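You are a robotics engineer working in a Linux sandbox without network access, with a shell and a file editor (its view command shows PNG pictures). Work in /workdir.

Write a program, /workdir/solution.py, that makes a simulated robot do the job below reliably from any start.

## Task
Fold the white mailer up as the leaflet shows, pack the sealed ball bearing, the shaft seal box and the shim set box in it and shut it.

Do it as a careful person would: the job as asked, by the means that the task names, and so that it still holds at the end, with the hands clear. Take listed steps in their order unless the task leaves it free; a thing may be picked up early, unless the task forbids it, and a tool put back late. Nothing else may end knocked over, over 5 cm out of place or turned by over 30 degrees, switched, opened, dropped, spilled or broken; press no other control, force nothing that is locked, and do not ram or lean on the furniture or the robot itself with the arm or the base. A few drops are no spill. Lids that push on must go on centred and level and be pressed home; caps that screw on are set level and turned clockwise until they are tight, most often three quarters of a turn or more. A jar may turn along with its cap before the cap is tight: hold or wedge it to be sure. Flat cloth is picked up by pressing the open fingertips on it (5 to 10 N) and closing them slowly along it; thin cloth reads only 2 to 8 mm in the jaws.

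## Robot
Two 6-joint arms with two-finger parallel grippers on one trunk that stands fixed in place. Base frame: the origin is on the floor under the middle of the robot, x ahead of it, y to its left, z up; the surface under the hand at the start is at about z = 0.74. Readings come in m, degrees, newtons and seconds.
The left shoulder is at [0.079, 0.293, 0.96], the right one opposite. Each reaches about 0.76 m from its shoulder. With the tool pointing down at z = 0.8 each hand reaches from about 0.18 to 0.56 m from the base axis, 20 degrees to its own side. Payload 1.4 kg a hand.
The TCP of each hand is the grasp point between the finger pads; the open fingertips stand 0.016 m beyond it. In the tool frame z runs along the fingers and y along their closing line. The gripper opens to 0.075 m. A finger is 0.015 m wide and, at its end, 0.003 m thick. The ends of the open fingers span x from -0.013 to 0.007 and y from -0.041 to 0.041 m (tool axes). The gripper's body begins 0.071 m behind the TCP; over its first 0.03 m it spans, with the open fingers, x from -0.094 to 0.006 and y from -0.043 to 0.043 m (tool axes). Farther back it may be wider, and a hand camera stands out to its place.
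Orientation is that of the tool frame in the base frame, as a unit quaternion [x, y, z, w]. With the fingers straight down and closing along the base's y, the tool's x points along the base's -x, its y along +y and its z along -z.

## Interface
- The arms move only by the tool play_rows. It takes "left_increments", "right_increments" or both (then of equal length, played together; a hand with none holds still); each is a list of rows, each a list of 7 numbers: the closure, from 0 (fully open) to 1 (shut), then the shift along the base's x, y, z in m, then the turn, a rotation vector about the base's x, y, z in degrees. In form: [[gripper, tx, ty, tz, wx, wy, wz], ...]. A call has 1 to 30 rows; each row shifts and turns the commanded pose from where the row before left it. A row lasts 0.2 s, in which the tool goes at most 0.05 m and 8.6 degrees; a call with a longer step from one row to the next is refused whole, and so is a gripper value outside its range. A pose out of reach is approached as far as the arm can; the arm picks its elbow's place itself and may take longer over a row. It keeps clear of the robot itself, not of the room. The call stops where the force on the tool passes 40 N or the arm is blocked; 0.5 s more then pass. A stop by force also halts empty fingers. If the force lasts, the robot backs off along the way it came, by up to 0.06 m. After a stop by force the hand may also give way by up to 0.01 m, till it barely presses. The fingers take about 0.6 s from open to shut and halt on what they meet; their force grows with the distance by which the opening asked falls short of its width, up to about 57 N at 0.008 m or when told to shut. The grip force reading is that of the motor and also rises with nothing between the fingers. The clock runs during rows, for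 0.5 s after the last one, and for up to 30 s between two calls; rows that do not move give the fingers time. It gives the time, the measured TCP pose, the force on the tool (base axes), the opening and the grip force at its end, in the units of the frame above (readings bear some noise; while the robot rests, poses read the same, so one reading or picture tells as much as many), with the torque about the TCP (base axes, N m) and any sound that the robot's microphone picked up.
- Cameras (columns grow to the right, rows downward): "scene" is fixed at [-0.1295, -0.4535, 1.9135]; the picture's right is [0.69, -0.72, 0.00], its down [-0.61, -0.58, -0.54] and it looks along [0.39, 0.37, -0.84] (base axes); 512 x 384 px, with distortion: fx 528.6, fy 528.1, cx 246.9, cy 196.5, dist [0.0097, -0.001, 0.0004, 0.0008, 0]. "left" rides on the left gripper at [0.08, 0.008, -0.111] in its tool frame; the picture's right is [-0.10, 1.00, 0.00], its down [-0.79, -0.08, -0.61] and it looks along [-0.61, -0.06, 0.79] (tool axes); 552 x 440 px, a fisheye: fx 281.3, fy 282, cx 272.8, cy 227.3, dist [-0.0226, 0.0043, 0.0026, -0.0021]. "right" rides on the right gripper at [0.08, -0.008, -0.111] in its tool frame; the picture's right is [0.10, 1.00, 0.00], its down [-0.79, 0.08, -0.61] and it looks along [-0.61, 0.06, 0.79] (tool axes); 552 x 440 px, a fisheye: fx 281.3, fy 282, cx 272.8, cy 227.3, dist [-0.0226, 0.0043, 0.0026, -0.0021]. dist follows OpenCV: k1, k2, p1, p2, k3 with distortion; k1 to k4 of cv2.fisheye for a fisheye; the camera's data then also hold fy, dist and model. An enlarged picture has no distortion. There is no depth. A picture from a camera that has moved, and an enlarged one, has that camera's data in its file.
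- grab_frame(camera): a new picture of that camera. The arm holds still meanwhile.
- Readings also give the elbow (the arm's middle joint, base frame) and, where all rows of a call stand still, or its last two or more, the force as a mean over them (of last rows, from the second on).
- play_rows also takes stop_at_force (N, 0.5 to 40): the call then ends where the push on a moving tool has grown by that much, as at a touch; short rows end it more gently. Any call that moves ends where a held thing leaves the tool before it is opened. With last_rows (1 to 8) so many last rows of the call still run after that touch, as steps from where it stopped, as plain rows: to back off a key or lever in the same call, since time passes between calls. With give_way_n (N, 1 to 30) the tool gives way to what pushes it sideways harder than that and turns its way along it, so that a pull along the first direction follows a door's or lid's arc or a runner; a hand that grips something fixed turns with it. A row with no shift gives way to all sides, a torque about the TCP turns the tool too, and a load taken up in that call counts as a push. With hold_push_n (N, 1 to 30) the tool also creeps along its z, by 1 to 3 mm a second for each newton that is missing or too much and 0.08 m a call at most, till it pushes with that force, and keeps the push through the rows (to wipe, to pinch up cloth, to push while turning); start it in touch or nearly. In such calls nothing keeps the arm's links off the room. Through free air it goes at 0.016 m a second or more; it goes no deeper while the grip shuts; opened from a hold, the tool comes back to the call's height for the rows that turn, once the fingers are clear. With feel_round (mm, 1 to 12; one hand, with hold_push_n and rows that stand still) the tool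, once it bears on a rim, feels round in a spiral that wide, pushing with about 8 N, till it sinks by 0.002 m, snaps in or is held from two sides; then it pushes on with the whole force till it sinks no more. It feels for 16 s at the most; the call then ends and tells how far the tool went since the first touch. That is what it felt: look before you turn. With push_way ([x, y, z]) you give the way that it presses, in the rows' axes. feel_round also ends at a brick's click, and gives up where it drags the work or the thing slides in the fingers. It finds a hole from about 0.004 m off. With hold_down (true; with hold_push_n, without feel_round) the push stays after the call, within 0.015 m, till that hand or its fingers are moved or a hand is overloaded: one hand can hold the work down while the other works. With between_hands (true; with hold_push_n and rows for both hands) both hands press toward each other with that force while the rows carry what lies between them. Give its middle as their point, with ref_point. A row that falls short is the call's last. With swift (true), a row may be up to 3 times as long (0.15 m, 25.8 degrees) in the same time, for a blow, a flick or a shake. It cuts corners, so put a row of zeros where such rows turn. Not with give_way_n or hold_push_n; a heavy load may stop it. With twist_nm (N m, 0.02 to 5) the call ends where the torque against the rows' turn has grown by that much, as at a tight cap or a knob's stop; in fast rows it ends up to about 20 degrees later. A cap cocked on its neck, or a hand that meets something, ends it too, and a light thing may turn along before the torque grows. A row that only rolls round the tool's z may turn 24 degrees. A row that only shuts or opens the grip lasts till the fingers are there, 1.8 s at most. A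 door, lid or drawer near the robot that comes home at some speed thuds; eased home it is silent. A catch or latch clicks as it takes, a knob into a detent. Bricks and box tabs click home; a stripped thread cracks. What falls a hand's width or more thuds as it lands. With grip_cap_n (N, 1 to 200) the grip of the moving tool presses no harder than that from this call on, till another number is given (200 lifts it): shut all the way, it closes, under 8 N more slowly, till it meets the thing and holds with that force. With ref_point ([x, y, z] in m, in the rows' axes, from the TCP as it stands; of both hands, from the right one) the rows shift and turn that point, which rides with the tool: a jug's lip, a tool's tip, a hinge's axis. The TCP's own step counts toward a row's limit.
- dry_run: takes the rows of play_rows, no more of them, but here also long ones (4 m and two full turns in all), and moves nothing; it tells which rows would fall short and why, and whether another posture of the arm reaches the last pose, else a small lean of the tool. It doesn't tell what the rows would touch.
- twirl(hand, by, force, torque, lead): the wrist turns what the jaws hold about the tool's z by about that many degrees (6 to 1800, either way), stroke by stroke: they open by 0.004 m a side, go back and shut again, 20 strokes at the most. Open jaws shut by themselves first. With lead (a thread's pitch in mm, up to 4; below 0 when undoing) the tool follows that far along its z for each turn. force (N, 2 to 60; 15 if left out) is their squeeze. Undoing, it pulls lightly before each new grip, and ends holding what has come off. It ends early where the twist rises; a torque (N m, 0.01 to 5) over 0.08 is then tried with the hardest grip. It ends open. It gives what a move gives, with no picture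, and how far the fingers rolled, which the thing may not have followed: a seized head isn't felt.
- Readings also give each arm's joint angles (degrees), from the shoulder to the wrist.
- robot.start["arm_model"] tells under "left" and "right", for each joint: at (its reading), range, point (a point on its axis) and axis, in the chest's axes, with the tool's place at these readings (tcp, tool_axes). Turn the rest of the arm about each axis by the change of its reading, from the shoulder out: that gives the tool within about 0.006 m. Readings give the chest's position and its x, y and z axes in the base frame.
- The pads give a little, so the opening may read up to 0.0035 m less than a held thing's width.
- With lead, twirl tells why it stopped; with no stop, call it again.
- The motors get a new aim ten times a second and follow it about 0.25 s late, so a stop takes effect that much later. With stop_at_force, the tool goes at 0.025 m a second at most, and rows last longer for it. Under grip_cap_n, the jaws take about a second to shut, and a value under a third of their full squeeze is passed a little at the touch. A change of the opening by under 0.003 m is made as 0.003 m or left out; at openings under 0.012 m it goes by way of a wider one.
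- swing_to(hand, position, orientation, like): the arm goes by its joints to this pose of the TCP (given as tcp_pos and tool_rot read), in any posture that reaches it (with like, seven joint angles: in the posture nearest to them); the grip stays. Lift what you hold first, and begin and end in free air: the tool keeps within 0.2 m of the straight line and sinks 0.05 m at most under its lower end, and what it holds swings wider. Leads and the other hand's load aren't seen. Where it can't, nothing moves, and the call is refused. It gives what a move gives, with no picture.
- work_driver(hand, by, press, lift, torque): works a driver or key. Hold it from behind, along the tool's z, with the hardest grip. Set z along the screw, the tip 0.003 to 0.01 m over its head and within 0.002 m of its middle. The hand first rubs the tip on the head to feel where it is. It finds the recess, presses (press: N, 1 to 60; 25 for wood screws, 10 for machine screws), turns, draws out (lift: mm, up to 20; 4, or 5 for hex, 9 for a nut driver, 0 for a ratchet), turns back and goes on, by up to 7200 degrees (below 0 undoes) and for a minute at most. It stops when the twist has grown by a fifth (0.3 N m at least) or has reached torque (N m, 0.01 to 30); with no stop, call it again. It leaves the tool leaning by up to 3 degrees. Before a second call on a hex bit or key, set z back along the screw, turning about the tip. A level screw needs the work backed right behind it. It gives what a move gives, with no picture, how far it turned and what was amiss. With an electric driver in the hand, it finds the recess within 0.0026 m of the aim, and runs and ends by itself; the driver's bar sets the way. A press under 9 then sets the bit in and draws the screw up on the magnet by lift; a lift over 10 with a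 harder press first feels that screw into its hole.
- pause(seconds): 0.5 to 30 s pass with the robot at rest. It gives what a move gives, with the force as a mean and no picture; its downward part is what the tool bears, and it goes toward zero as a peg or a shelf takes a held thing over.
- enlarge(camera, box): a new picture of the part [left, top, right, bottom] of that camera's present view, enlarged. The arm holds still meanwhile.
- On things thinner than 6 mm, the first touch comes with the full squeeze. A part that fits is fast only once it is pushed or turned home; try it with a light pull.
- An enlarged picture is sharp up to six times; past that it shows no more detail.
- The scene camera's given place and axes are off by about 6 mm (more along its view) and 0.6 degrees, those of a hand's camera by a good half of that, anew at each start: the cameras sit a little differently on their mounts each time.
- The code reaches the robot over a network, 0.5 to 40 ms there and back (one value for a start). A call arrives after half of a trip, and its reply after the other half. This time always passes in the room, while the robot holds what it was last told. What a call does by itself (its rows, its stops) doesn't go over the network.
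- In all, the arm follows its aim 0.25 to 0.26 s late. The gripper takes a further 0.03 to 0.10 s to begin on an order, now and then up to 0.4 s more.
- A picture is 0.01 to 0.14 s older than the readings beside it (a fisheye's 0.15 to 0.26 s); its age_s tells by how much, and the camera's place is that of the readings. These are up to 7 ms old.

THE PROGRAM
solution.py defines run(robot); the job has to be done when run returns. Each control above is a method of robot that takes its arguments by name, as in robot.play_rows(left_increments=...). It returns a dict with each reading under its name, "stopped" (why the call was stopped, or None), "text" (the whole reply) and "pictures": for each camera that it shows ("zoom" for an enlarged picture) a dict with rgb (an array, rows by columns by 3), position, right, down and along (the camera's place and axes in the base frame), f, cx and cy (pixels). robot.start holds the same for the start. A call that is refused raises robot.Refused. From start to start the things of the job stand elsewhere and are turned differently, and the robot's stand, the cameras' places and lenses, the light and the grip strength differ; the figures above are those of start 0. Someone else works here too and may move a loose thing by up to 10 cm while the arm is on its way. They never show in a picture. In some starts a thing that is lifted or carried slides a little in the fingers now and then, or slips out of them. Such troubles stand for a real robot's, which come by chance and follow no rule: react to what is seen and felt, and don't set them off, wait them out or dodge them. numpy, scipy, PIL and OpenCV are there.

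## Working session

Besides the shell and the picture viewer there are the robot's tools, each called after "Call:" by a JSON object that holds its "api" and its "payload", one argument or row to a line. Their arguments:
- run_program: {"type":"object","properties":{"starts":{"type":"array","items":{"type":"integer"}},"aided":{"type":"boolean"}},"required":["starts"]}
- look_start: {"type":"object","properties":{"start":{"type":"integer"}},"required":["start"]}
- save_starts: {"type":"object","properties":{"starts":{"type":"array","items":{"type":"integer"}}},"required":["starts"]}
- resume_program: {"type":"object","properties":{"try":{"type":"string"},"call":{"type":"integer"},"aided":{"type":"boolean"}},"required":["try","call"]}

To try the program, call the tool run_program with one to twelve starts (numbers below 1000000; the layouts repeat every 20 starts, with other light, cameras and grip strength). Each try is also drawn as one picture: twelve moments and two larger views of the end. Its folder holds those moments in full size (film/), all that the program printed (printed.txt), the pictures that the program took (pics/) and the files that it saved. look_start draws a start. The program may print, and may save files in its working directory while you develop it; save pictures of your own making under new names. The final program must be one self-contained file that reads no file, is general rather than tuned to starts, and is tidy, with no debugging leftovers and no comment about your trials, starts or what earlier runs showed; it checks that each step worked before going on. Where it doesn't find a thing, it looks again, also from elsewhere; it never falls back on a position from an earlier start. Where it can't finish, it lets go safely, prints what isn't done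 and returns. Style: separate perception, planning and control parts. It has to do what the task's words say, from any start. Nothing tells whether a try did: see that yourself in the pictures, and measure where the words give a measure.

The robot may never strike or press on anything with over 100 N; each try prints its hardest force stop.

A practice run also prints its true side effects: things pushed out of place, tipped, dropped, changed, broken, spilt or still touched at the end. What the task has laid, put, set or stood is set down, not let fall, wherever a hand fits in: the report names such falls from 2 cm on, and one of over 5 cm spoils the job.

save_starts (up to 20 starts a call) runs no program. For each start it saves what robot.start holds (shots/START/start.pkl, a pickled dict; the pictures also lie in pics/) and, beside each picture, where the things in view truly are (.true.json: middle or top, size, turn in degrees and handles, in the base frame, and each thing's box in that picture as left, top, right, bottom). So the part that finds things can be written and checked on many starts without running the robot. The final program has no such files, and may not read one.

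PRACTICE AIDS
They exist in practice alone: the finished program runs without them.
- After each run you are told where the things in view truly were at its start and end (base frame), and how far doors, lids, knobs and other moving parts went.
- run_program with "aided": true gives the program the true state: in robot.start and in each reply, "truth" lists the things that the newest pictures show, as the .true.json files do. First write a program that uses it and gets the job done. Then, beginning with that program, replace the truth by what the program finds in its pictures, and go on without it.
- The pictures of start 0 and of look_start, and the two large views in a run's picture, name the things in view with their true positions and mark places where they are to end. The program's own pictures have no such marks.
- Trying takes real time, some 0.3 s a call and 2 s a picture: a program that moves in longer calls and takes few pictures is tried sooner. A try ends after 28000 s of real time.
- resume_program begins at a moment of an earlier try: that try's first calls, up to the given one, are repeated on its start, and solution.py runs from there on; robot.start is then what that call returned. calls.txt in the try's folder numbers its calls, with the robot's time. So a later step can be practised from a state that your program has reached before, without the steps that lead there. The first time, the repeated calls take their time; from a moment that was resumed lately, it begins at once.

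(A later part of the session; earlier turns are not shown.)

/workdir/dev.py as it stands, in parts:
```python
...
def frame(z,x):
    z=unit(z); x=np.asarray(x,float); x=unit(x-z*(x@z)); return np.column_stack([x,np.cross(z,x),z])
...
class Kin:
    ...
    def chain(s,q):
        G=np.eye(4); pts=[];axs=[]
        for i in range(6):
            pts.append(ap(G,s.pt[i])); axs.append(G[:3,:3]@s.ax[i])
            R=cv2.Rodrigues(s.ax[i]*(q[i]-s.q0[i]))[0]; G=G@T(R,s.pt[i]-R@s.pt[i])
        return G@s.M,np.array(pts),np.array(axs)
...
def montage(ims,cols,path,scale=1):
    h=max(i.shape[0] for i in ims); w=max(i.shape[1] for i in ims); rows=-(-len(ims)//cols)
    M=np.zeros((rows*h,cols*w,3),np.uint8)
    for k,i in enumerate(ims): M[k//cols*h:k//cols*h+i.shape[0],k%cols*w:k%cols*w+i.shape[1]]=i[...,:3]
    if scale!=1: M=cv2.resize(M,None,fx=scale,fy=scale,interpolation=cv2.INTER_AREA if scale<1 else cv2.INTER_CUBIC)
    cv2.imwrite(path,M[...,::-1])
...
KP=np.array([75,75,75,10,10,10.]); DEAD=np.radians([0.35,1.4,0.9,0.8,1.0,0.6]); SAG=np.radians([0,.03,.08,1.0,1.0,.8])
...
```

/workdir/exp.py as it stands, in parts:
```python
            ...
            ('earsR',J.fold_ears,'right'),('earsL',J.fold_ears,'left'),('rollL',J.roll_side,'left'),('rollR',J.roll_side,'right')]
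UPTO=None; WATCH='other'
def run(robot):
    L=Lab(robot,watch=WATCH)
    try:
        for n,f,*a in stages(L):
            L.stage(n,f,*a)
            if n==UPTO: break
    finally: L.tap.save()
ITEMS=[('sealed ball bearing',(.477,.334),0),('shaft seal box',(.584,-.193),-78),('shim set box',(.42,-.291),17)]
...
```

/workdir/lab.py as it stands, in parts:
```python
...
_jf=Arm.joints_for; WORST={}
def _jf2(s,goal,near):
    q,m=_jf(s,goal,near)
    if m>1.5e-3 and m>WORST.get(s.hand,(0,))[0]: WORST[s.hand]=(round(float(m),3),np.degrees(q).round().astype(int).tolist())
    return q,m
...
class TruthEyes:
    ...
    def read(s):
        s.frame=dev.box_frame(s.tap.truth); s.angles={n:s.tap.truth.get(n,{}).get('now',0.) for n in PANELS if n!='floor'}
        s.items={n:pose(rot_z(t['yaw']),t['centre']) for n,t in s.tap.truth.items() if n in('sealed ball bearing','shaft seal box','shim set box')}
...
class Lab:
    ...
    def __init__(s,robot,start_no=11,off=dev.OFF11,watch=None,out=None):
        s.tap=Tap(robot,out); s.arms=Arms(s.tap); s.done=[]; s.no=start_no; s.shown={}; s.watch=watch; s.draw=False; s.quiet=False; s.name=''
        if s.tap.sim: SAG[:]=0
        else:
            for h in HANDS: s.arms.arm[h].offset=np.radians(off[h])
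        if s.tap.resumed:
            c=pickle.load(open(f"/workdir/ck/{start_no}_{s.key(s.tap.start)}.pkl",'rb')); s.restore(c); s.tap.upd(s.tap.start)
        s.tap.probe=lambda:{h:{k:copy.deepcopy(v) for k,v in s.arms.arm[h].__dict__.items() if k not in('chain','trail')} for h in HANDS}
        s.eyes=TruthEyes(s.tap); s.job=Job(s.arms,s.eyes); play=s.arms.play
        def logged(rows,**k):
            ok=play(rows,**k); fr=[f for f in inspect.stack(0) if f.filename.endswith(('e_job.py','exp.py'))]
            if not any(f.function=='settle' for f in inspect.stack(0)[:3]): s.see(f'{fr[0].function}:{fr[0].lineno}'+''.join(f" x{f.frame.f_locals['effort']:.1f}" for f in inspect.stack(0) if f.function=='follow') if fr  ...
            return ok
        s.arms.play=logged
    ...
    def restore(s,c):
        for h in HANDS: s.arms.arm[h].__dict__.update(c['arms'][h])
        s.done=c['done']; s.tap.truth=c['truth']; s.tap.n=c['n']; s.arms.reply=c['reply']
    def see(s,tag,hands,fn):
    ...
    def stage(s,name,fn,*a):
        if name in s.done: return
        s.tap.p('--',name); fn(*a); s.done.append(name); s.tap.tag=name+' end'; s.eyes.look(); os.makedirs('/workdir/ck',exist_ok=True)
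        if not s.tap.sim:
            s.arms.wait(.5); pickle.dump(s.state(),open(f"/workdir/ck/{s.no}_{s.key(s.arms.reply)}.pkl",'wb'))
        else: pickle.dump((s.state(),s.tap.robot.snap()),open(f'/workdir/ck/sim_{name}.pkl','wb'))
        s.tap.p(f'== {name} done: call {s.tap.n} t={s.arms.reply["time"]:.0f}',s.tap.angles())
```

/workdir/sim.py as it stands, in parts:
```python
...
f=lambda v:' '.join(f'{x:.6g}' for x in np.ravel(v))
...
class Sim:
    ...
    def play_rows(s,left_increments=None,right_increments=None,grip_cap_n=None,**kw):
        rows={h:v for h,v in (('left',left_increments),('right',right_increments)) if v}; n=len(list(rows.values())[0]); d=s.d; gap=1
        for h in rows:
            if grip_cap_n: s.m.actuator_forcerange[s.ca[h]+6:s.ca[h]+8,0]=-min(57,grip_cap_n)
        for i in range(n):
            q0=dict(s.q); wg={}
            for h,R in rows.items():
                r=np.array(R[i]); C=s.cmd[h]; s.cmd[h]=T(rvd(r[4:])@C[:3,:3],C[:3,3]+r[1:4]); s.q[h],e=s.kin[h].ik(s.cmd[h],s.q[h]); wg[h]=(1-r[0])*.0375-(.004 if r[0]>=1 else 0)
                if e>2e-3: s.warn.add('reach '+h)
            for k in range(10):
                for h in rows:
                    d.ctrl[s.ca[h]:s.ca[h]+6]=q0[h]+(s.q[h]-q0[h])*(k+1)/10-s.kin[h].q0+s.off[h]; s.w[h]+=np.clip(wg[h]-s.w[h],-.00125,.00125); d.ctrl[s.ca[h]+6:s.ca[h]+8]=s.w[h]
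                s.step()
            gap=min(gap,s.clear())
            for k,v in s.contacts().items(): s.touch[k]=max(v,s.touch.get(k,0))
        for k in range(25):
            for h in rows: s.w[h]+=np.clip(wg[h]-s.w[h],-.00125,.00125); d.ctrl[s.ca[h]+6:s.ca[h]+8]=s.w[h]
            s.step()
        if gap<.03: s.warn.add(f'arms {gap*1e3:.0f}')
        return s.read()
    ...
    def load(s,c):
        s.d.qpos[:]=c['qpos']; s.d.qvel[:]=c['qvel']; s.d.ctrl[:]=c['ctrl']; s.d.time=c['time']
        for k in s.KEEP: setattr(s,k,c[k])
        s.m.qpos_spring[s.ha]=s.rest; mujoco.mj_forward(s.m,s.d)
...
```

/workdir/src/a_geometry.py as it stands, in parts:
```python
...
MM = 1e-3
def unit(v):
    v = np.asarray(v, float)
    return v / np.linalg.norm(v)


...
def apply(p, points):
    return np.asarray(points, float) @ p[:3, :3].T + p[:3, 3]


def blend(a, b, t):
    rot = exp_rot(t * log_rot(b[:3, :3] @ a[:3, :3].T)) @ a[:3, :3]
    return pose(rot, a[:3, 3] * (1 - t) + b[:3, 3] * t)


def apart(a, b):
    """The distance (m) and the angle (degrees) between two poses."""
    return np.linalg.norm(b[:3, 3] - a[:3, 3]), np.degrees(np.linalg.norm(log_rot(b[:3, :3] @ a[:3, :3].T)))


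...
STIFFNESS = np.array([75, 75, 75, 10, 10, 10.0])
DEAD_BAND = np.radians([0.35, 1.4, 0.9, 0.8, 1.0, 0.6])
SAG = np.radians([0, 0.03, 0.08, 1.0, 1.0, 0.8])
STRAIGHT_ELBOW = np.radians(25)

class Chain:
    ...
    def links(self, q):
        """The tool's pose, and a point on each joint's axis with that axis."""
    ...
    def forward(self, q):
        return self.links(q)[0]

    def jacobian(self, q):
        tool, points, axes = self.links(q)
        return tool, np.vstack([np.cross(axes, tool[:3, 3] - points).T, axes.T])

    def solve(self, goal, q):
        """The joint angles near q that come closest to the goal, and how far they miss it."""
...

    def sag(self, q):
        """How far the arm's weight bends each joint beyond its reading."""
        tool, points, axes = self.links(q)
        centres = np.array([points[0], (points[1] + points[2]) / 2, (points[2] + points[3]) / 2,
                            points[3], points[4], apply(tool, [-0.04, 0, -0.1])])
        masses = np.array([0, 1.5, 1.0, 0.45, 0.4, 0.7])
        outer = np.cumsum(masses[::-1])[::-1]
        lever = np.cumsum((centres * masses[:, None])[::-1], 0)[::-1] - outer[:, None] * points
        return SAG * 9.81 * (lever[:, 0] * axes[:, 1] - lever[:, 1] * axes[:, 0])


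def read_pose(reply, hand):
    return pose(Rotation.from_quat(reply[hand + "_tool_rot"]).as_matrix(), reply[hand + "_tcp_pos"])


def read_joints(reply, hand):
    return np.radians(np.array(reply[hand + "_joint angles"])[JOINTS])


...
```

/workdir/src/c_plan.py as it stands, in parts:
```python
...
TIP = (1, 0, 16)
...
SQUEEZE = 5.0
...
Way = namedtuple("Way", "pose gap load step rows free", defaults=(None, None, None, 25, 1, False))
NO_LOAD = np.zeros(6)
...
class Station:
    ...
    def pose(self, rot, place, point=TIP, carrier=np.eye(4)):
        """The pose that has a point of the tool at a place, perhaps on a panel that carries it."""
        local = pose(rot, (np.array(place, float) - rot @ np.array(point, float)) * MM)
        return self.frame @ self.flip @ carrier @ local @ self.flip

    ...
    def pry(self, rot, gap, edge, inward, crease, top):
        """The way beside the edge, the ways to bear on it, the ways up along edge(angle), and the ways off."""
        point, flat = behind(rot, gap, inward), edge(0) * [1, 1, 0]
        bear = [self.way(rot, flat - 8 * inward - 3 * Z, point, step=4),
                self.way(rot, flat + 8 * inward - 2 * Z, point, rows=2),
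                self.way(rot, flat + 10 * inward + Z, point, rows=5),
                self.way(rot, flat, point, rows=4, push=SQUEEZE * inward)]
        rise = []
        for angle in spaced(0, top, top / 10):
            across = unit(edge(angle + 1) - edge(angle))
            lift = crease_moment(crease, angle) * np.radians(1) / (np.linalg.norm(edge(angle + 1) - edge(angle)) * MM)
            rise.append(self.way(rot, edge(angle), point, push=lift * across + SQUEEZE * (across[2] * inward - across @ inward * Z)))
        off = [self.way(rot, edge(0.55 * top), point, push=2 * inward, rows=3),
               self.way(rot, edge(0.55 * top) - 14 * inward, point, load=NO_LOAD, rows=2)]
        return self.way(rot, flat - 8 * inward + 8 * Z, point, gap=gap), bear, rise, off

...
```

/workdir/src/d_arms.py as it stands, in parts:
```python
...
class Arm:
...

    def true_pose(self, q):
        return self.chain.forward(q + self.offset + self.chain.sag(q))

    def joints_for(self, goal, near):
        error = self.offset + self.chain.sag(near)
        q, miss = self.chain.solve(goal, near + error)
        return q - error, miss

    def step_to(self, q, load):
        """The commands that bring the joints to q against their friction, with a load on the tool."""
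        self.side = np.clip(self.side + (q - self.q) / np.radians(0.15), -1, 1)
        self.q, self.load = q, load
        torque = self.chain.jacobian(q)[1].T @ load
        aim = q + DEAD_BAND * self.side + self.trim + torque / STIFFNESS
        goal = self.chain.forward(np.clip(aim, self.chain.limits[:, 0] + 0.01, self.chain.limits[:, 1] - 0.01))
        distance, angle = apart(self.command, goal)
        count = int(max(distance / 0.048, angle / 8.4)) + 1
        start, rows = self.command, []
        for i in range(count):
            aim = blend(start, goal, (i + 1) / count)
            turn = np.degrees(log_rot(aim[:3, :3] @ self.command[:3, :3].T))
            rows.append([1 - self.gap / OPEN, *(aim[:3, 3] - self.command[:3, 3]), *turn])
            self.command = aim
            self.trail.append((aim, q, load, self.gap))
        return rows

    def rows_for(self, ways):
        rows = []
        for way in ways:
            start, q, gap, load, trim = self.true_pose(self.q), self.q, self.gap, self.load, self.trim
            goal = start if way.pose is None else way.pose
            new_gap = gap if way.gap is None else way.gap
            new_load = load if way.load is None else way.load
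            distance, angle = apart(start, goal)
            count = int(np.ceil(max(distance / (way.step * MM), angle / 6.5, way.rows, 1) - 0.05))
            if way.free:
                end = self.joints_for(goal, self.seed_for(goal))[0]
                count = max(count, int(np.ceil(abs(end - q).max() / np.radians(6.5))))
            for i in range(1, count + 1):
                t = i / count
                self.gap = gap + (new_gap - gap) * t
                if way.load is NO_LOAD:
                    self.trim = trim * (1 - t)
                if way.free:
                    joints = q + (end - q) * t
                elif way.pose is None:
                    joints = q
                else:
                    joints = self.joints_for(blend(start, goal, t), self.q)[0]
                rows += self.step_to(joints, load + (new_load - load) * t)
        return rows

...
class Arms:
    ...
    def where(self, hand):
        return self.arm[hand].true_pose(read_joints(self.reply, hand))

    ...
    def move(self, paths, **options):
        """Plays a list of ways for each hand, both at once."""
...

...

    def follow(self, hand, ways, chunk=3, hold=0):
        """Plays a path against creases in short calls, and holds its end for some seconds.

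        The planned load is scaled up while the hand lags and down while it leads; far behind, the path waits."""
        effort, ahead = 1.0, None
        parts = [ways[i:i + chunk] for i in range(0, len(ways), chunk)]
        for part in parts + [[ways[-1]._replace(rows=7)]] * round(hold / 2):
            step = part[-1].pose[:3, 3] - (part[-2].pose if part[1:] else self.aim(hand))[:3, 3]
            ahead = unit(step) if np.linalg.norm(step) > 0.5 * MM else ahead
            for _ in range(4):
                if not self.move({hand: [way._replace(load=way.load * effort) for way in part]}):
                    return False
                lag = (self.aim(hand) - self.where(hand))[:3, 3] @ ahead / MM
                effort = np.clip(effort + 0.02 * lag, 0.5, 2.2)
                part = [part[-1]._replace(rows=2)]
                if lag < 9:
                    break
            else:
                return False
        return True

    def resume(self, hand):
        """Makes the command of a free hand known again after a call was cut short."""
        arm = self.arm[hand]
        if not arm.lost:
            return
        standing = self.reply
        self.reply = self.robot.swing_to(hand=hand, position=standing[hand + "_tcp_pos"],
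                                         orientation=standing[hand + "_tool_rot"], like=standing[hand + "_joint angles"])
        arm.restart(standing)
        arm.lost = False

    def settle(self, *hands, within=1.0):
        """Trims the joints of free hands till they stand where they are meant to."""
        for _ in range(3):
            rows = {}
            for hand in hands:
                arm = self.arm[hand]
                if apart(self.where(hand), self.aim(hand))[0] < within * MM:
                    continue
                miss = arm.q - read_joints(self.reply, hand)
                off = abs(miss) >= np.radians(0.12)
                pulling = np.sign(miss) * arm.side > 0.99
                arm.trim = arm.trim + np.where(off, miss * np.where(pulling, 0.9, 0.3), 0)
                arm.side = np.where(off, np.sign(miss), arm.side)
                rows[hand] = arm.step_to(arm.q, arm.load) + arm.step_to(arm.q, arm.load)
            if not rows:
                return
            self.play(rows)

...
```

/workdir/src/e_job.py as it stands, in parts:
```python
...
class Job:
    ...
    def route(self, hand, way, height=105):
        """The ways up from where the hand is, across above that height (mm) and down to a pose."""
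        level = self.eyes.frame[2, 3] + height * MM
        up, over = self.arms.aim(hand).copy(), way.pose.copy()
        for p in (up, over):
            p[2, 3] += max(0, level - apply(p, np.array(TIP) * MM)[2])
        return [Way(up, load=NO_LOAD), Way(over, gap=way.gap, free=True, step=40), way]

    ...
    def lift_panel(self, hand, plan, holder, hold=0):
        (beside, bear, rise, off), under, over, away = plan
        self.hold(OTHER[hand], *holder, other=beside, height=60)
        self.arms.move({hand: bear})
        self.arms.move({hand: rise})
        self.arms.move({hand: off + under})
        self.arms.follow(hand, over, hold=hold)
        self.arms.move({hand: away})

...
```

```bash
cd /workdir
python3 - <<'EOF'
import re
p='/workdir/src/a_geometry.py'; s=open(p).read()
s=s.replace('''DEAD_BAND = np.radians([0.35, 1.4, 0.9, 0.8, 1.0, 0.6])
SAG = np.radians([0, 0.03, 0.08, 1.0, 1.0, 0.8])
''','''FRICTION = np.radians([0.42, 0.6, 0.75, 0.95, 1.05, 0.75])
GEAR_FRICTION = np.radians([0.06, 0.1, 0.06, 0.2, 0.2, 0.2])
DROOP = np.radians([0, 0.026, 0.025, 0, 0, 0])
FLEX = np.radians([0.03, 0.03, 0.08, 1.0, 1.0, 0.8])
''')
old=s[s.index('    def sag(self, q):'):s.index('def read_pose')]
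new='''    def torques(self, q, load):
        """The torques on the joints from the arm's weight, and those with which the tool exerts a load."""
        tool, points, axes = self.links(q)
        centres = np.array([points[0], (points[1] + points[2]) / 2, (points[2] + points[3]) / 2,
                            points[3], points[4], apply(tool, [-0.04, 0, -0.1])])
        masses = np.array([0, 1.5, 1.0, 0.45, 0.4, 0.7])
        outer = np.cumsum(masses[::-1])[::-1]
        lever = np.cumsum((centres * masses[:, None])[::-1], 0)[::-1] - outer[:, None] * points
        weight = 9.81 * (lever[:, 0] * axes[:, 1] - lever[:, 1] * axes[:, 0])
        return weight, np.cross(axes, tool[:3, 3] - points) @ load[:3] + axes @ load[3:]

    def sag(self, q, load=np.zeros(6)):
        """How far each joint bends beyond its reading."""
        weight, work = self.torques(q, load)
        return FLEX * (weight - work)


'''
s=s.replace(old,new); open(p,'w').write(s)

p='/workdir/src/d_arms.py'; s=open(p).read()
old=s[s.index('    def true_pose(self, q):'):s.index('        goal = self.chain.forward(np.clip(aim')]
new='''    def true_pose(self, q):
        return self.chain.forward(q + self.offset + self.chain.sag(q, self.load))

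    def joints_for(self, goal, near, load=NO_LOAD):
        error = self.offset + self.chain.sag(near, load)
        q, miss = self.chain.solve(goal, near + error)
        return q - error, miss

    def give(self, load):
        """How far a load would move the free hand."""
        jac = self.chain.jacobian(self.q)[1]
        return jac[:3] @ (jac.T @ load * (1 / STIFFNESS + FLEX))

    def step_to(self, q, load):
        """The commands that bring the joints to q against their friction, with a load on the tool."""
        side = np.clip(self.side + (q - self.q) / np.radians(0.15), -1, 1)
        self.trim = self.trim * (1 - abs(side - self.side) / 3)
        self.q, self.load, self.side = q, load, side
        weight, work = self.chain.torques(q, load)
        aim = q + (FRICTION + GEAR_FRICTION * abs(weight - work)) * side - DROOP * weight + self.trim + work / STIFFNESS
'''
s=s.replace(old,new)
s=s.replace('''                if way.load is NO_LOAD:
                    self.trim = trim * (1 - t)
                if way.free:
                    joints = q + (end - q) * t
                elif way.pose is None:
                    joints = q
                else:
                    joints = self.joints_for(blend(start, goal, t), self.q)[0]
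                rows += self.step_to(joints, load + (new_load - load) * t)
''','''                share = load + (new_load - load) * t
                if way.free:
                    self.trim = self.trim * (1 - t)
                    joints = q + (end - q) * t
                else:
                    joints = self.joints_for(blend(start, goal, t), self.q, share)[0]
                rows += self.step_to(joints, share)
''').replace("start, q, gap, load, trim = self.true_pose(self.q), self.q, self.gap, self.load, self.trim","start, q, gap, load = self.true_pose(self.q), self.q, self.gap, self.load")
old=s[s.index('    def follow(self'):s.index('    def resume(self')]
new='''    def follow(self, hand, ways, chunk=3, hold=0):
        """Plays a path against creases in short calls, and holds its end for some seconds.

        While the hand lags, the planned load is scaled up and the aim runs ahead; far behind, the path waits."""
        effort, lead, ahead = 1.0, 0.0, Z
        places = [apply(p, np.array(TIP) * MM) for p in [self.aim(hand)] + [way.pose for way in ways]]
        legs = []
        for way, step in zip(ways, np.diff(places, axis=0)):
            ahead = unit(step) if np.linalg.norm(step) > 0.5 * MM else ahead
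            legs.append((way, ahead))
        parts = [legs[i:i + chunk] for i in range(0, len(legs), chunk)]
        for part in parts + [[(ways[-1]._replace(rows=7), ahead)]] * round(hold / 2):
            for _ in range(4):
                if not self.move({hand: [way._replace(pose=pose(place=lead * MM * ahead) @ way.pose, load=way.load * effort)
                                         for way, ahead in part]}):
                    return False
                way, ahead = part[-1]
                lag = apply(way.pose - self.where(hand), np.array(TIP) * MM) @ ahead / MM
                swing = 0.3 * self.arm[hand].give(way.load) @ ahead / MM
                gain = 0.6 * lag / (swing ** 2 + 3 ** 2)
                effort = np.clip(effort + gain * 0.3 * swing, 0.5, 2.2)
                lead = np.clip(lead + gain * 3 ** 2, -10, 12)
                part = [(way._replace(rows=2), ahead)]
                if lag < 9:
                    break
            else:
                return False
        return True

'''
s=s.replace(old,new)
s=s.replace("def settle(self, *hands, within=1.0):","def settle(self, *hands, within=1.5):")
s=s.replace('''                if apart(self.where(hand), self.aim(hand))[0] < within * MM:
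''','''                if np.linalg.norm(apply(self.where(hand) - self.aim(hand), np.array(TIP) * MM)) < within * MM:
''')
s=s.replace("off = abs(miss) >= np.radians(0.12)","off = abs(miss) >= np.radians(0.17)")
open(p,'w').write(s)

p='/workdir/src/c_plan.py'; s=open(p).read()
old=s[s.index("        bear = [self.way(rot, flat - 8 * inward - 3 * Z"):s.index("        rise = []")]
new='''        bear = [self.way(rot, flat - 6 * inward - 5 * Z, point, step=4),
                self.way(rot, flat + 14 * inward - 5 * Z, point, rows=4),
                self.way(rot, flat + 16 * inward + Z, point, rows=8),
                self.way(rot, flat + Z, point, rows=4, push=SQUEEZE * inward)]
'''
s=s.replace(old,new).replace("self.way(rot, flat - 8 * inward + 8 * Z, point, gap=gap), bear","self.way(rot, flat - 6 * inward + 8 * Z, point, gap=gap), bear")
open(p,'w').write(s)

p='/workdir/src/e_job.py'; s=open(p).read()
s=s.replace("        self.arms.move({hand: rise})\n","        self.arms.follow(hand, rise)\n")
s=s.replace("return [Way(up, load=NO_LOAD), Way(over, gap=way.gap, free=True, step=40), way]","return [Way(up, load=NO_LOAD), Way(over, gap=way.gap, free=True, step=40), way, Way(rows=2)]")
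open(p,'w').write(s)

p='/workdir/lab.py'; s=open(p).read()
s=s.replace("def _jf2(s,goal,near):\n    q,m=_jf(s,goal,near)","def _jf2(s,*a):\n    q,m=_jf(s,*a)").replace("if s.tap.sim: SAG[:]=0","if s.tap.sim: FLEX[:]=0; DROOP[:]=0; robot.arms=s.arms")
s=s.replace('''f" x{f.frame.f_locals['effort']:.1f}"''','''f" x{f.frame.f_locals['effort']:.1f}{f.frame.f_locals['lead']:+.0f}"''')
open(p,'w').write(s)
p='/workdir/sim.py'; s=open(p).read()
s=s.replace('''            for k in range(10):
                for h in rows:
''','''            for h in rows:
                if hasattr(s,'arms'): w,_=s.arms.arm[h].chain.torques(s.q[h],np.zeros(6)); ix=[s.m.joint(f'{h}{j}').dofadr[0] for j in range(6)]; s.m.dof_frictionloss[ix]=KP*np.radians(np.array([.42,.6,.75,.95,1.05,.75])+np.array([.06,.1,.06,.2,.2,.2])*abs(w-d.qfrc_actuator[ix]*.8))
            for k in range(10):
                for h in rows:
''')
open(p,'w').write(s)
EOF
echo "import sys; sys.path.insert(0,'/workdir'); from exp import run" > solution.py; time python3 exp.py wing 2>&1 | cut -c1-170
```

```text
-- wing
[1] go l(180,58,10) e(-4,3,-8) w-0 r(188,-123,7) e(-6,-4,-8) w56 box=331,-0,0,y0,t0 rm|tb:9
[5] hold l(184,56,6) e(0,1,0) w-0  rm|tb:2 L|lm:16
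[7] 47 r(193,-113,7) e(-1,0,-0) w56 box=331,0,0,y0,t0 L|lm:16 rm|tb:9 rW|rm:5
[9] 48 x1.0+0 r(192,-112,16) e(-2,-0,-2) w56 RLW=10 L|lm:16 rW|rm:5
[11] 48 x1.1+0 r(192,-109,28) e(-2,-1,-2) w56 RLW=23 L|lm:16 rW|rm:6
[13] 48 x1.1+1 r(192,-104,37) e(-2,-2,-4) w56 RLW=33 L|lm:16 rW|rm:6
[15] 48 x1.2+1 r(192,-101,42) e(-2,-1,-2) w56 RLW=39 L|lm:16 rW|rm:6
[17] 49 r(193,-110,11) e(-1,-1,-1) w56 RLW=17 L|lm:16 rW|rm:5
[19] 50 x1.0+0 r(193,-97,33) e(-1,3,2) w56 RLW=45 L|lm:16 rW|rm:3
[21] 50 x0.9-0 r(193,-80,46) e(-1,5,1) w56 RLW=67 L|lm:16 rW|rm:3
[23] 50 x0.8-1 r(193,-71,48) e(-1,-5,-2) w56 RLW=77 L|lm:16 rW|rm:3
[25] 50 x1.0+0 r(193,-56,50) e(-1,-6,2) w56 RLW=96 L|lm:16 rW|rm:4
[27] 51 r(194,-125,41) e(-0,-2,-2) w56 RLW=52 L|lm:16 rW|rm:2
[28] let_go l(185,56,21) e(1,1,-0) w-0  L|lm:12
== wing done: call 28 t=28 RLW=52 box=331,0,0,y0,t0
real	0m5.129s
user	0m4.491s
sys	0m0.194s
```

```bash
cd /workdir && python3 - <<'EOF'
p='/workdir/src/e_job.py'; s=open(p).read()
s=s.replace("        return [Way(up, load=NO_LOAD), Way(over, gap=way.gap, free=True, step=40), way, Way(rows=2)]",
"""        ease = [Way(pose(place=[0, 0, min(rest, over[2, 3] - way.pose[2, 3])]) @ way.pose, step=step)
                for rest, step in ((0.025, 25), (0.008, 10), (0, 4))]
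        return [Way(up, load=NO_LOAD), Way(over, gap=way.gap, free=True, step=40), *ease, Way(rows=2)]""")
open(p,'w').write(s)
p='/workdir/exp.py'; s=open(p).read()
s=s.replace('''            L.stage(n,f,*a)
            if n==UPTO: break
''','''            L.stage(n,f,*a)
            if n==UPTO or not OK.get(n,lambda a:True)(L.eyes.angles): break
''').replace("UPTO=None; WATCH='other'","""UPTO=None; WATCH='other'
OK=dict(wing=lambda a:a['right lid wing']>35,back=lambda a:a['back wall']>65,front=lambda a:a['front wall']>65,
        earsR=lambda a:min(a['right front ear'],a['right back ear'])>60,earsL=lambda a:min(a['left front ear'],a['left back ear'])>60,
        rollL=lambda a:a['left inner wall']>75,rollR=lambda a:a['right inner wall']>75)""")
open(p,'w').write(s)
EOF
python3 exp.py wing front -q 2>&1 | cut -c1-200; sed -i "s/^UPTO=None/UPTO='front'/" exp.py
```

```text
-- wing
== wing done: call 17 t=29 RLW=53 box=331,0,0,y0,t0
-- back
== back done: call 45 t=68 BW=82 LBE=-5 L=-62 RBE=-5 RLW=46 box=328,-1,0,y-3,t0
-- drag
== drag done: call 53 t=83 BW=82 LBE=-5 L=-64 RBE=-5 RLW=47 box=367,0,0,y0,t0
-- front
== front done: call 76 t=123 BW=83 FW=84 LBE=-5 LFE=-3 L=-64 RBE=-4 RFE=-3 RLW=48 box=372,-3,0,y3,t0
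```

Call:
{"api": "run_program", "payload": {
  "starts": [11],
  "aided": true
}}

```text
start 11: the program ran to its end; ended at 130 s after 136 calls; force stops 0; side effects: none; picture: runs/023_start11/film.png
truly, at the start (base frame, m): white mailer middle [0.331, -0.001, 0.741], turned -90.0 degrees; sealed ball bearing middle [0.477, 0.334, 0.75], turned -121.0 degrees; white mailer inside top [0.335, -0.001, 0.743], turned -90.0 degrees; shaft seal box middle [0.584, -0.193, 0.749], turned -78.0 degrees; shim set box middle [0.42, -0.291, 0.748], turned 17.0 degrees; white mailer right outer wall middle [0.331, -0.131, 0.741], turned to 0.0 degrees (shut 90.0, open 0.0); white mailer right wall top middle [0.331, -0.166, 0.741], turned to 0.0 degrees (shut 90.0, open 0.0); white mailer right front ear middle [0.239, -0.123, 0.741], turned to -0.0 degrees (shut 90.0, open 0.0); white mailer right inner wall middle [0.331, -0.2, 0.741], turned to 0.0 degrees (shut 90.0, open 0.0); white mailer right back ear middle [0.423, -0.123, 0.741], turned to 0.0 degrees (shut 90.0, open 0.0); white mailer left front ear middle [0.24, 0.122, 0.741], turned to -0.0 degrees (shut 90.0, open 0.0); white mailer front wall middle [0.238, -0.001, 0.741], turned to 0.0 degrees (shut 90.0, open 0.0); white mailer left outer wall middle [0.331, 0.129, 0.741], turned to 0.0 degrees (shut 90.0, open 0.0); white mailer left wall top middle [0.331, 0.164, 0.741], turned to 0.0 degrees (shut 90.0, open 0.0); white mailer back wall middle [0.424, -0.001, 0.741], turned to -0.0 degrees (shut 90.0, open 0.0); white mailer left inner wall middle [0.332, 0.198, 0.741], turned to 0.0 degrees (shut 90.0, open 0.0)
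truly, at the end (base frame, m): white mailer middle [0.36, 0.001, 0.741], turned -91.0 degrees; sealed ball bearing middle [0.477, 0.334, 0.75], turned -121.0 degrees; white mailer inside top [0.364, 0.001, 0.743], turned -91.0 degrees; shaft seal box middle [0.584, -0.193, 0.749], turned -78.0 degrees; shim set box middle [0.42, -0.291, 0.748], turned 17.0 degrees; white mailer back wall middle [0.431, -0.001, 0.772], turned to 73.8 degrees (shut 90.0, open 0.0); white mailer left back ear middle [0.438, 0.121, 0.769], turned to -12.5 degrees (shut 90.0, open 0.0); white mailer left outer wall middle [0.363, 0.131, 0.742], turned to 0.0 degrees (shut 90.0, open 0.0); white mailer right front ear middle [0.266, -0.12, 0.742], turned to 0.0 degrees (shut 90.0, open 0.0); white mailer front wall middle [0.268, 0.002, 0.742], turned to 0.5 degrees (shut 90.0, open 0.0); white mailer left wall top middle [0.363, 0.165, 0.742], turned to 0.1 degrees (shut 90.0, open 0.0); white mailer lid middle [0.496, -0.002, 0.821], turned to -55.5 degrees (shut 90.0, open 0.0); white mailer right outer wall middle [0.358, -0.129, 0.742], turned to 0.0 degrees (shut 90.0, open 0.0); white mailer left lid wing middle [0.499, 0.109, 0.821], turned to 0.0 degrees (shut 90.0, open 0.0); white mailer left front ear middle [0.271, 0.125, 0.742], turned to 0.0 degrees (shut 90.0, open 0.0); white mailer right wall top middle [0.357, -0.164, 0.742], turned to 0.1 degrees (shut 90.0, open 0.0)
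truly, parts that move: white mailer right outer wall turns from 90 (shut) to 0 (open) degrees: 0 at the start, 0 to 0 on the way, 0 at the end; white mailer right wall top turns from 90 (shut) to 0 (open) degrees: 0 at the start, 0 to 0.1 on the way, 0.1 at the end; white mailer right front ear turns from 90 (shut) to 0 (open) degrees: -0 at the start, -0 to -0 on the way, 0 at the end; white mailer right inner wall turns from 90 (shut) to 0 (open) degrees: 0 at the start, 0 to 0 on the way, 0 at the end; white mailer right back ear turns from 90 (shut) to 0 (open) degrees: 0 at the start, -27.9 to 0 on the way, -12.5 at the end; white mailer left front ear turns from 90 (shut) to 0 (open) degrees: -0 at the start, -0 to -0 on the way, 0 at the end; white mailer front wall turns from 90 (shut) to 0 (open) degrees: 0 at the start, 0 to 0.5 on the way, 0.5 at the end; white mailer left outer wall turns from 90 (shut) to 0 (open) degrees: 0 at the start, 0 to 0 on the way, 0 at the end
```

```bash
cd /workdir; cut -c1-150 $(ls -d runs/* | tail -1)/log.txt | head -80
```

```text
-- wing
[1] go l(186,56,19) e(1,1,1) w0 r(194,-121,16) e(-0,-1,2) w56 box=331,-1,0,y0,t0 
[5] hold l(183,55,4) e(-2,-1,-3) w0 box=331,-1,1,y0,t0 
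[7] 49 r(191,-114,6) e(-3,-1,-2) w56  
[9] 50 x1.0+0 r(192,-114,15) e(-2,-1,-4) w56 RLW=9 
[11] 50 x1.1+1 r(192,-110,27) e(-2,-2,-3) w56 RLW=22 
[13] 50 x1.2+1 r(191,-102,40) e(-3,-0,-1) w56 RLW=39 
[15] 50 x1.2+1 r(192,-100,44) e(-2,0,0) w56 RLW=44 
[17] 51 r(191,-111,13) e(-3,-2,1) w56 RLW=21 
[19] 52 x1.0+0 r(194,-95,38) e(0,6,7) w56 RLW=50 
[21] 52 x0.8-1 r(194,-79,48) e(1,6,4) w56 RLW=70 
[23] 52 x0.7-1 r(195,-66,53) e(1,0,3) w56 RLW=84 
[25] 52 x0.7-1 r(195,-49,51) e(1,2,4) w56 RLW=105 
[27] 53 r(195,-125,42) e(1,-2,-0) w56 RLW=52 
[28] let_go l(184,57,21) e(-0,1,-0) w0  
== wing done: call 32 t=32 RLW=52 box=331,-1,1,y0,t0
-- back
[33] go l(-19,39,18) e(-1,-1,1) w0 r(170,-130,75) e(-0,-0,0) w24  
[37] hold l(-22,35,7) e(-3,-5,1) w0 box=331,-1,0,y0,t0 
[39] 63 r(167,-100,12) e(-3,-3,-3) w24  
[44] 65 r(168,-96,14) e(-2,1,-1) w2  
[46] 66 x1.0+0 r(163,-101,38) e(1,-3,-3) w2 BW=13 RLW=46 
[48] 66 x1.1+1 r(149,-103,61) e(-1,-3,-4) w2 BW=29 RLW=41 box=330,-1,0,y-1,t0 
[50] 66 x1.1+1 r(135,-103,77) e(0,-3,-6) w2 BW=42 L=-2 RLW=35 
[52] 66 x1.2+1 r(122,-104,89) e(1,-4,-5) w2 BW=57 L=-17 box=329,-2,0,y-2,t0 
[54] 66 x1.2+1 r(104,-106,96) e(-1,-5,-4) w2 BW=73 L=-34 box=327,-1,0,y-2,t0 
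[56] 66 x1.2+1 r(80,-104,99) e(-8,-4,-4) w2 BW=95 L=-56 RLW=33 box=326,-1,0,y-3,t0 
[58] 66 x1.1+1 r(55,-103,89) e(-18,-2,-12) w2 BW=122 L=-85 
[60] 66 x1.0+1 r(44,-102,85) e(-13,-1,-10) w2 BW=130 L=-92 
[62] 66 x0.8+1 r(36,-102,81) e(-8,-1,-5) w2 BW=137 LBE=-3 L=-96 RBE=-3 
[64] 66 x0.8+1 r(31,-102,77) e(-3,-1,4) w2 BW=141 LBE=-12 L=-98 RBE=-12 
[66] 66 x0.8+1 r(29,-102,75) e(-2,-1,6) w2 BW=144 LBE=-19 L=-101 RBE=-19 
[68] 66 x0.8+1 r(27,-102,73) e(-4,-1,4) w2 BW=146 LBE=-26 L=-103 RBE=-26 
[70] 66 x0.8+1 r(27,-102,72) e(-4,-1,3) w2 LBE=-28 RBE=-28 
[72] 66 x0.8+1 r(27,-102,72) e(-4,-1,3) w2  
[74] 67 r(98,-105,91) e(-2,-5,-4) w2 BW=78 LBE=-12 L=-49 RBE=-12 RLW=35 
[76] 68 r(84,-158,127) e(3,-1,-2) w34 L=-54 RLW=39 box=326,-1,0,y-2,t0 
[77] let_go l(-19,37,20) e(-0,-3,-0) w0 BW=76 box=327,-1,0,y-2,t0 
== back done: call 81 t=74 BW=76 LBE=-12 L=-54 RBE=-12 RLW=39 box=327,-1,0,y-2,t0
-- drag
[83] go l(-3,142,14) e(1,-0,-0) w0 r(-4,-142,15) e(0,0,-0) w0  
[85] 76 l(-6,143,1) e(-2,1,-1) w0 r(-5,-142,2) e(-1,-0,-0) w0  
[87] 79 l(29,149,1) e(1,5,-1) w0 r(43,-140,3) e(5,0,-0) w0 box=360,0,0,y-1,t0 
[88] let_go l(30,145,18) e(1,0,-0) w0 r(41,-139,18) e(3,0,-0) w0  
== drag done: call 92 t=88 BW=76 LBE=-12 L=-54 RBE=-12 RLW=39 box=360,0,0,y-1,t0
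-- front
[93] go l(20,44,19) e(0,-2,0) w0 r(-101,-65,13) e(1,-1,-1) w56 BW=74 L=-56 
[97] hold l(18,40,4) e(-2,-5,-2) w0  
[99] 49 r(-98,-67,6) e(-1,-3,-0) w56  
[101] 50 x1.0+0 r(-71,-56,31) e(25,8,12) w56 box=360,1,0,y-1,t0 
[103] 50 x0.6-2 r(-69,-55,38) e(24,9,9) w56  
[105] 50 x0.5-3 r(-67,-56,46) e(20,8,6) w56  
[107] 50 x0.5-4 r(-66,-57,48) e(19,7,5) w56  
[109] 51 r(-95,-66,11) e(-1,-2,-1) w56  
[111] 52 x1.0+0 r(-55,-53,47) e(30,12,15) w56  
[113] 52 x0.5-2 r(-55,-59,55) e(18,6,8) w56  
[115] 52 x0.5-2 r(-43,-62,63) e(15,3,6) w48  
[117] 52 x0.5-3 r(-29,-65,63) e(13,0,4) w42  
[119] 52 x0.5-4 r(-19,-65,58) e(10,-0,3) w37  
[121] 52 x0.5-4 r(-9,-68,47) e(6,-3,-1) w37  
[123] 52 x0.5-5 r(-2,-70,33) e(2,-5,-4) w37  
[125] 52 x0.5-4 r(-2,-70,33) e(2,-5,-3) w37  
[127] 52 x0.5-4 r(-2,-70,33) e(2,-5,-3) w37  
[129] 52 x0.6-4 r(-2,-70,33) e(1,-5,-3) w37  
[131] 53 r(-66,-63,88) e(3,2,3) w50  
[132] let_go l(19,43,20) e(-1,-2,-1) w0  
== front done: call 136 t=130 BW=74 LBE=-12 L=-56 RBE=-12 RLW=39 box=360,1,0,y-1,t0
```

```bash
cd /workdir && python3 - <<'EOF'
from lab import *
st,log=pickle.load(open('runs/023_start11/log.pkl','rb'))
ims=[log[i-1][2]['rgb'] for i in (8,10,100,102)]
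dev.montage(ims,2,'tmp/a.png',1.2)
np.set_printoptions(precision=1)
for n in (3,4,5,7,9,93,94,95,96,97,99,101):
    l=log[n-1]
    if l[0]!='move': continue
    a=l[5]['right']; print(n,list(k[0] for k in l[4]),np.degrees(read_joints(l[1],'right')),np.degrees(read_joints(l[1],'right')-a['q']),a['side'],l[1]['right_wrist_force'],a['load'][:3])
EOF
```

```text
Traceback (most recent call last):
  File "<stdin>", line 3, in <module>
TypeError: string indices must be integers, not 'str'
```

View /workdir/tmp/a.png

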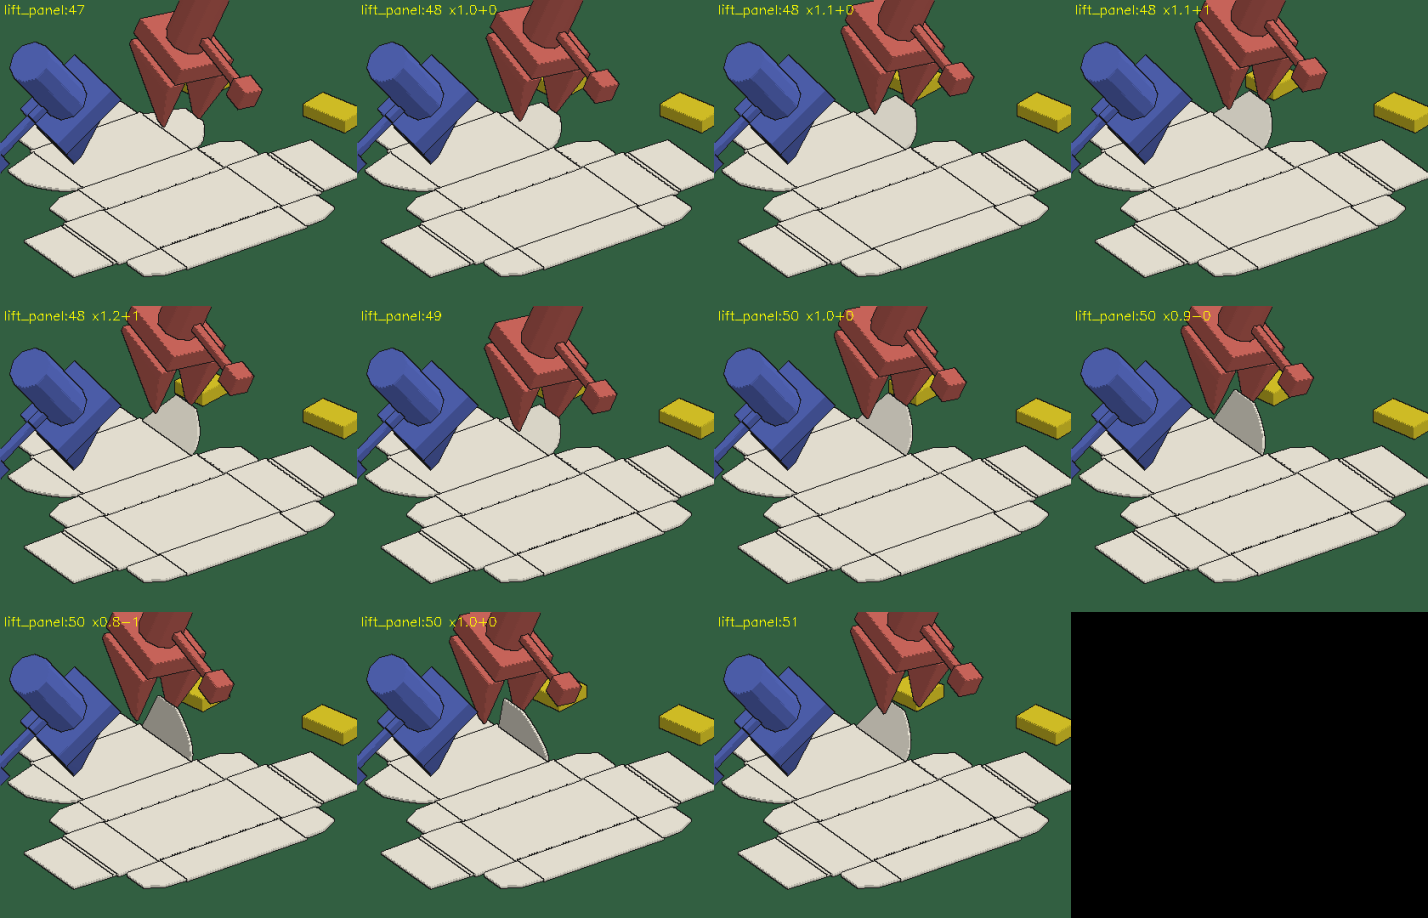

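```bash
cd /workdir && cat > pics.py <<'EOF'
"""python3 pics.py run call,call,... [cols] [scale] [crop]: montage of the pictures at these call numbers"""
import sys,glob,pickle,dev,cv2
run=sorted(glob.glob(f'/workdir/runs/{sys.argv[1].strip("-")}*'))[-1]; st,log=pickle.load(open(run+'/log.pkl','rb')); n0=st.get('n0',0); ims=[]
for i in sys.argv[2].split(','):
    k=int(i)-1-n0
    while log[k][0]!='pic': k+=1
    im=log[k][2]['rgb'].copy()
    if len(sys.argv)>5: x0,y0,x1,y1=map(int,sys.argv[5].split(',')); im=im[y0:y1,x0:x1].copy()
    cv2.putText(im,f'{k+1+n0} {log[k][1][0]}',(4,18),0,.6,(255,255,0),2); ims.append(im)
dev.montage(ims,int(sys.argv[3]) if len(sys.argv)>3 else 3,'/workdir/tmp/a.png',float(sys.argv[4]) if len(sys.argv)>4 else 1)
EOF
sed -i "s/s.done=c\['done'\]; s.tap.truth=c\['truth'\]; s.tap.n=c\['n'\];/s.done=c['done']; s.tap.truth=c['truth']; s.tap.n=s.tap.start['n0']=c['n'];/" lab.py
python3 pics.py 023 7,9,99,101 2 1.1; python3 - <<'EOF'
from lab import *
st,log=pickle.load(open('runs/023_start11/log.pkl','rb'))
np.set_printoptions(precision=1)
for n in (3,4,6,8,93,94,95,96,98,100):
    l=log[n-1]
    if l[0]!='move': continue
    a=l[5]['right']; print(n,list(k[0] for k in l[4]),np.degrees(read_joints(l[1],'right')),np.degrees(read_joints(l[1],'right')-a['q']),a['side'],l[1]['right_wrist_force'],a['load'][:3])
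EOF
```

```text
3 ['r'] [18.4 50.5 81.9 26.1 87.0 17.6] [-0.1  0.0  0.1  0.1  0.1 -0.1] [-1.0  1.0  1.0 -1.0 -1.0 -1.0] [-0.2, 0.6, 0.3] [0.0 0.0 0.0]
4 ['r'] [18.4 50.5 81.9 26.1 87.0 17.6] [-0.1  0.0  0.1  0.1  0.1 -0.1] [-1.0  1.0  1.0 -1.0 -1.0 -1.0] [0.7, 0.5, 0.7] [0.0 0.0 0.0]
6 ['r'] [19.4 51.8 81.3 25.4 86.6 18.7] [ 0.1  0.2 -0.0  0.6  0.3  0.2] [-1.0 -1.0  1.0 -1.0 -1.0 -1.0] [4.2, -3.1, -0.5] [0.0 5.0 0.0]
8 ['r'] [19.3 51.1 80.3 27.3 86.2 18.6] [-0.1  0.6 -0.4  0.8 -0.1 -0.1] [-0.2 -1.0 -1.0  1.0 -0.9 -0.2] [0.4, -4.6, -1.0] [0.0 5.2 0.5]
93 ['l', 'r'] [ 57.3  24.7 128.3  15.9  94.5 -32.5] [-0.4  0.2 -0.1 -0.0 -0.1 -0.3] [ 1.0  1.0  1.0 -1.0  1.0 -1.0] [-0.1, -0.2, 0.3] [0.0 0.0 0.0]
94 ['l', 'r'] [ 57.3  24.5 128.3  15.9  94.6 -32.3] [-0.4  0.0 -0.1 -0.0  0.0 -0.1] [ 1.0 -1.0  1.0 -1.0  1.0  1.0] [1.5, 1.3, -1.3] [0.0 0.0 0.0]
95 ['l', 'r'] [ 57.8  24.5 128.4  15.9  94.6 -32.3] [ 0.1  0.0  0.0 -0.0  0.0 -0.1] [ 1.0 -1.0  1.0 -1.0  1.0  1.0] [2.0, 1.8, -0.3] [0.0 0.0 0.0]
96 ['l'] [ 57.8  24.5 128.4  15.9  94.6 -32.3] [ 0.1  0.0  0.0 -0.0  0.0 -0.1] [ 1.0 -1.0  1.0 -1.0  1.0  1.0] [1.0, 1.9, -1.0] [0.0 0.0 0.0]
98 ['r'] [ 56.5  26.4 127.5  14.9  94.9 -33.5] [-0.2  0.2 -0.3  1.1 -0.2 -0.2] [ 1.0 -1.0  1.0 -1.0  1.0  1.0] [-4.5, 1.5, 0.3] [ 5.0 -0.1  0.0]
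100 ['r'] [ 55.7  23.4 125.7  14.5  98.8 -34.3] [-0.8 -0.7 -1.3 -2.1  3.6 -0.8] [-0.1 -1.0 -1.0  1.0  1.0 -0.2] [0.3, 0.1, -1.5] [ 5.3 -0.1  1.2]
```

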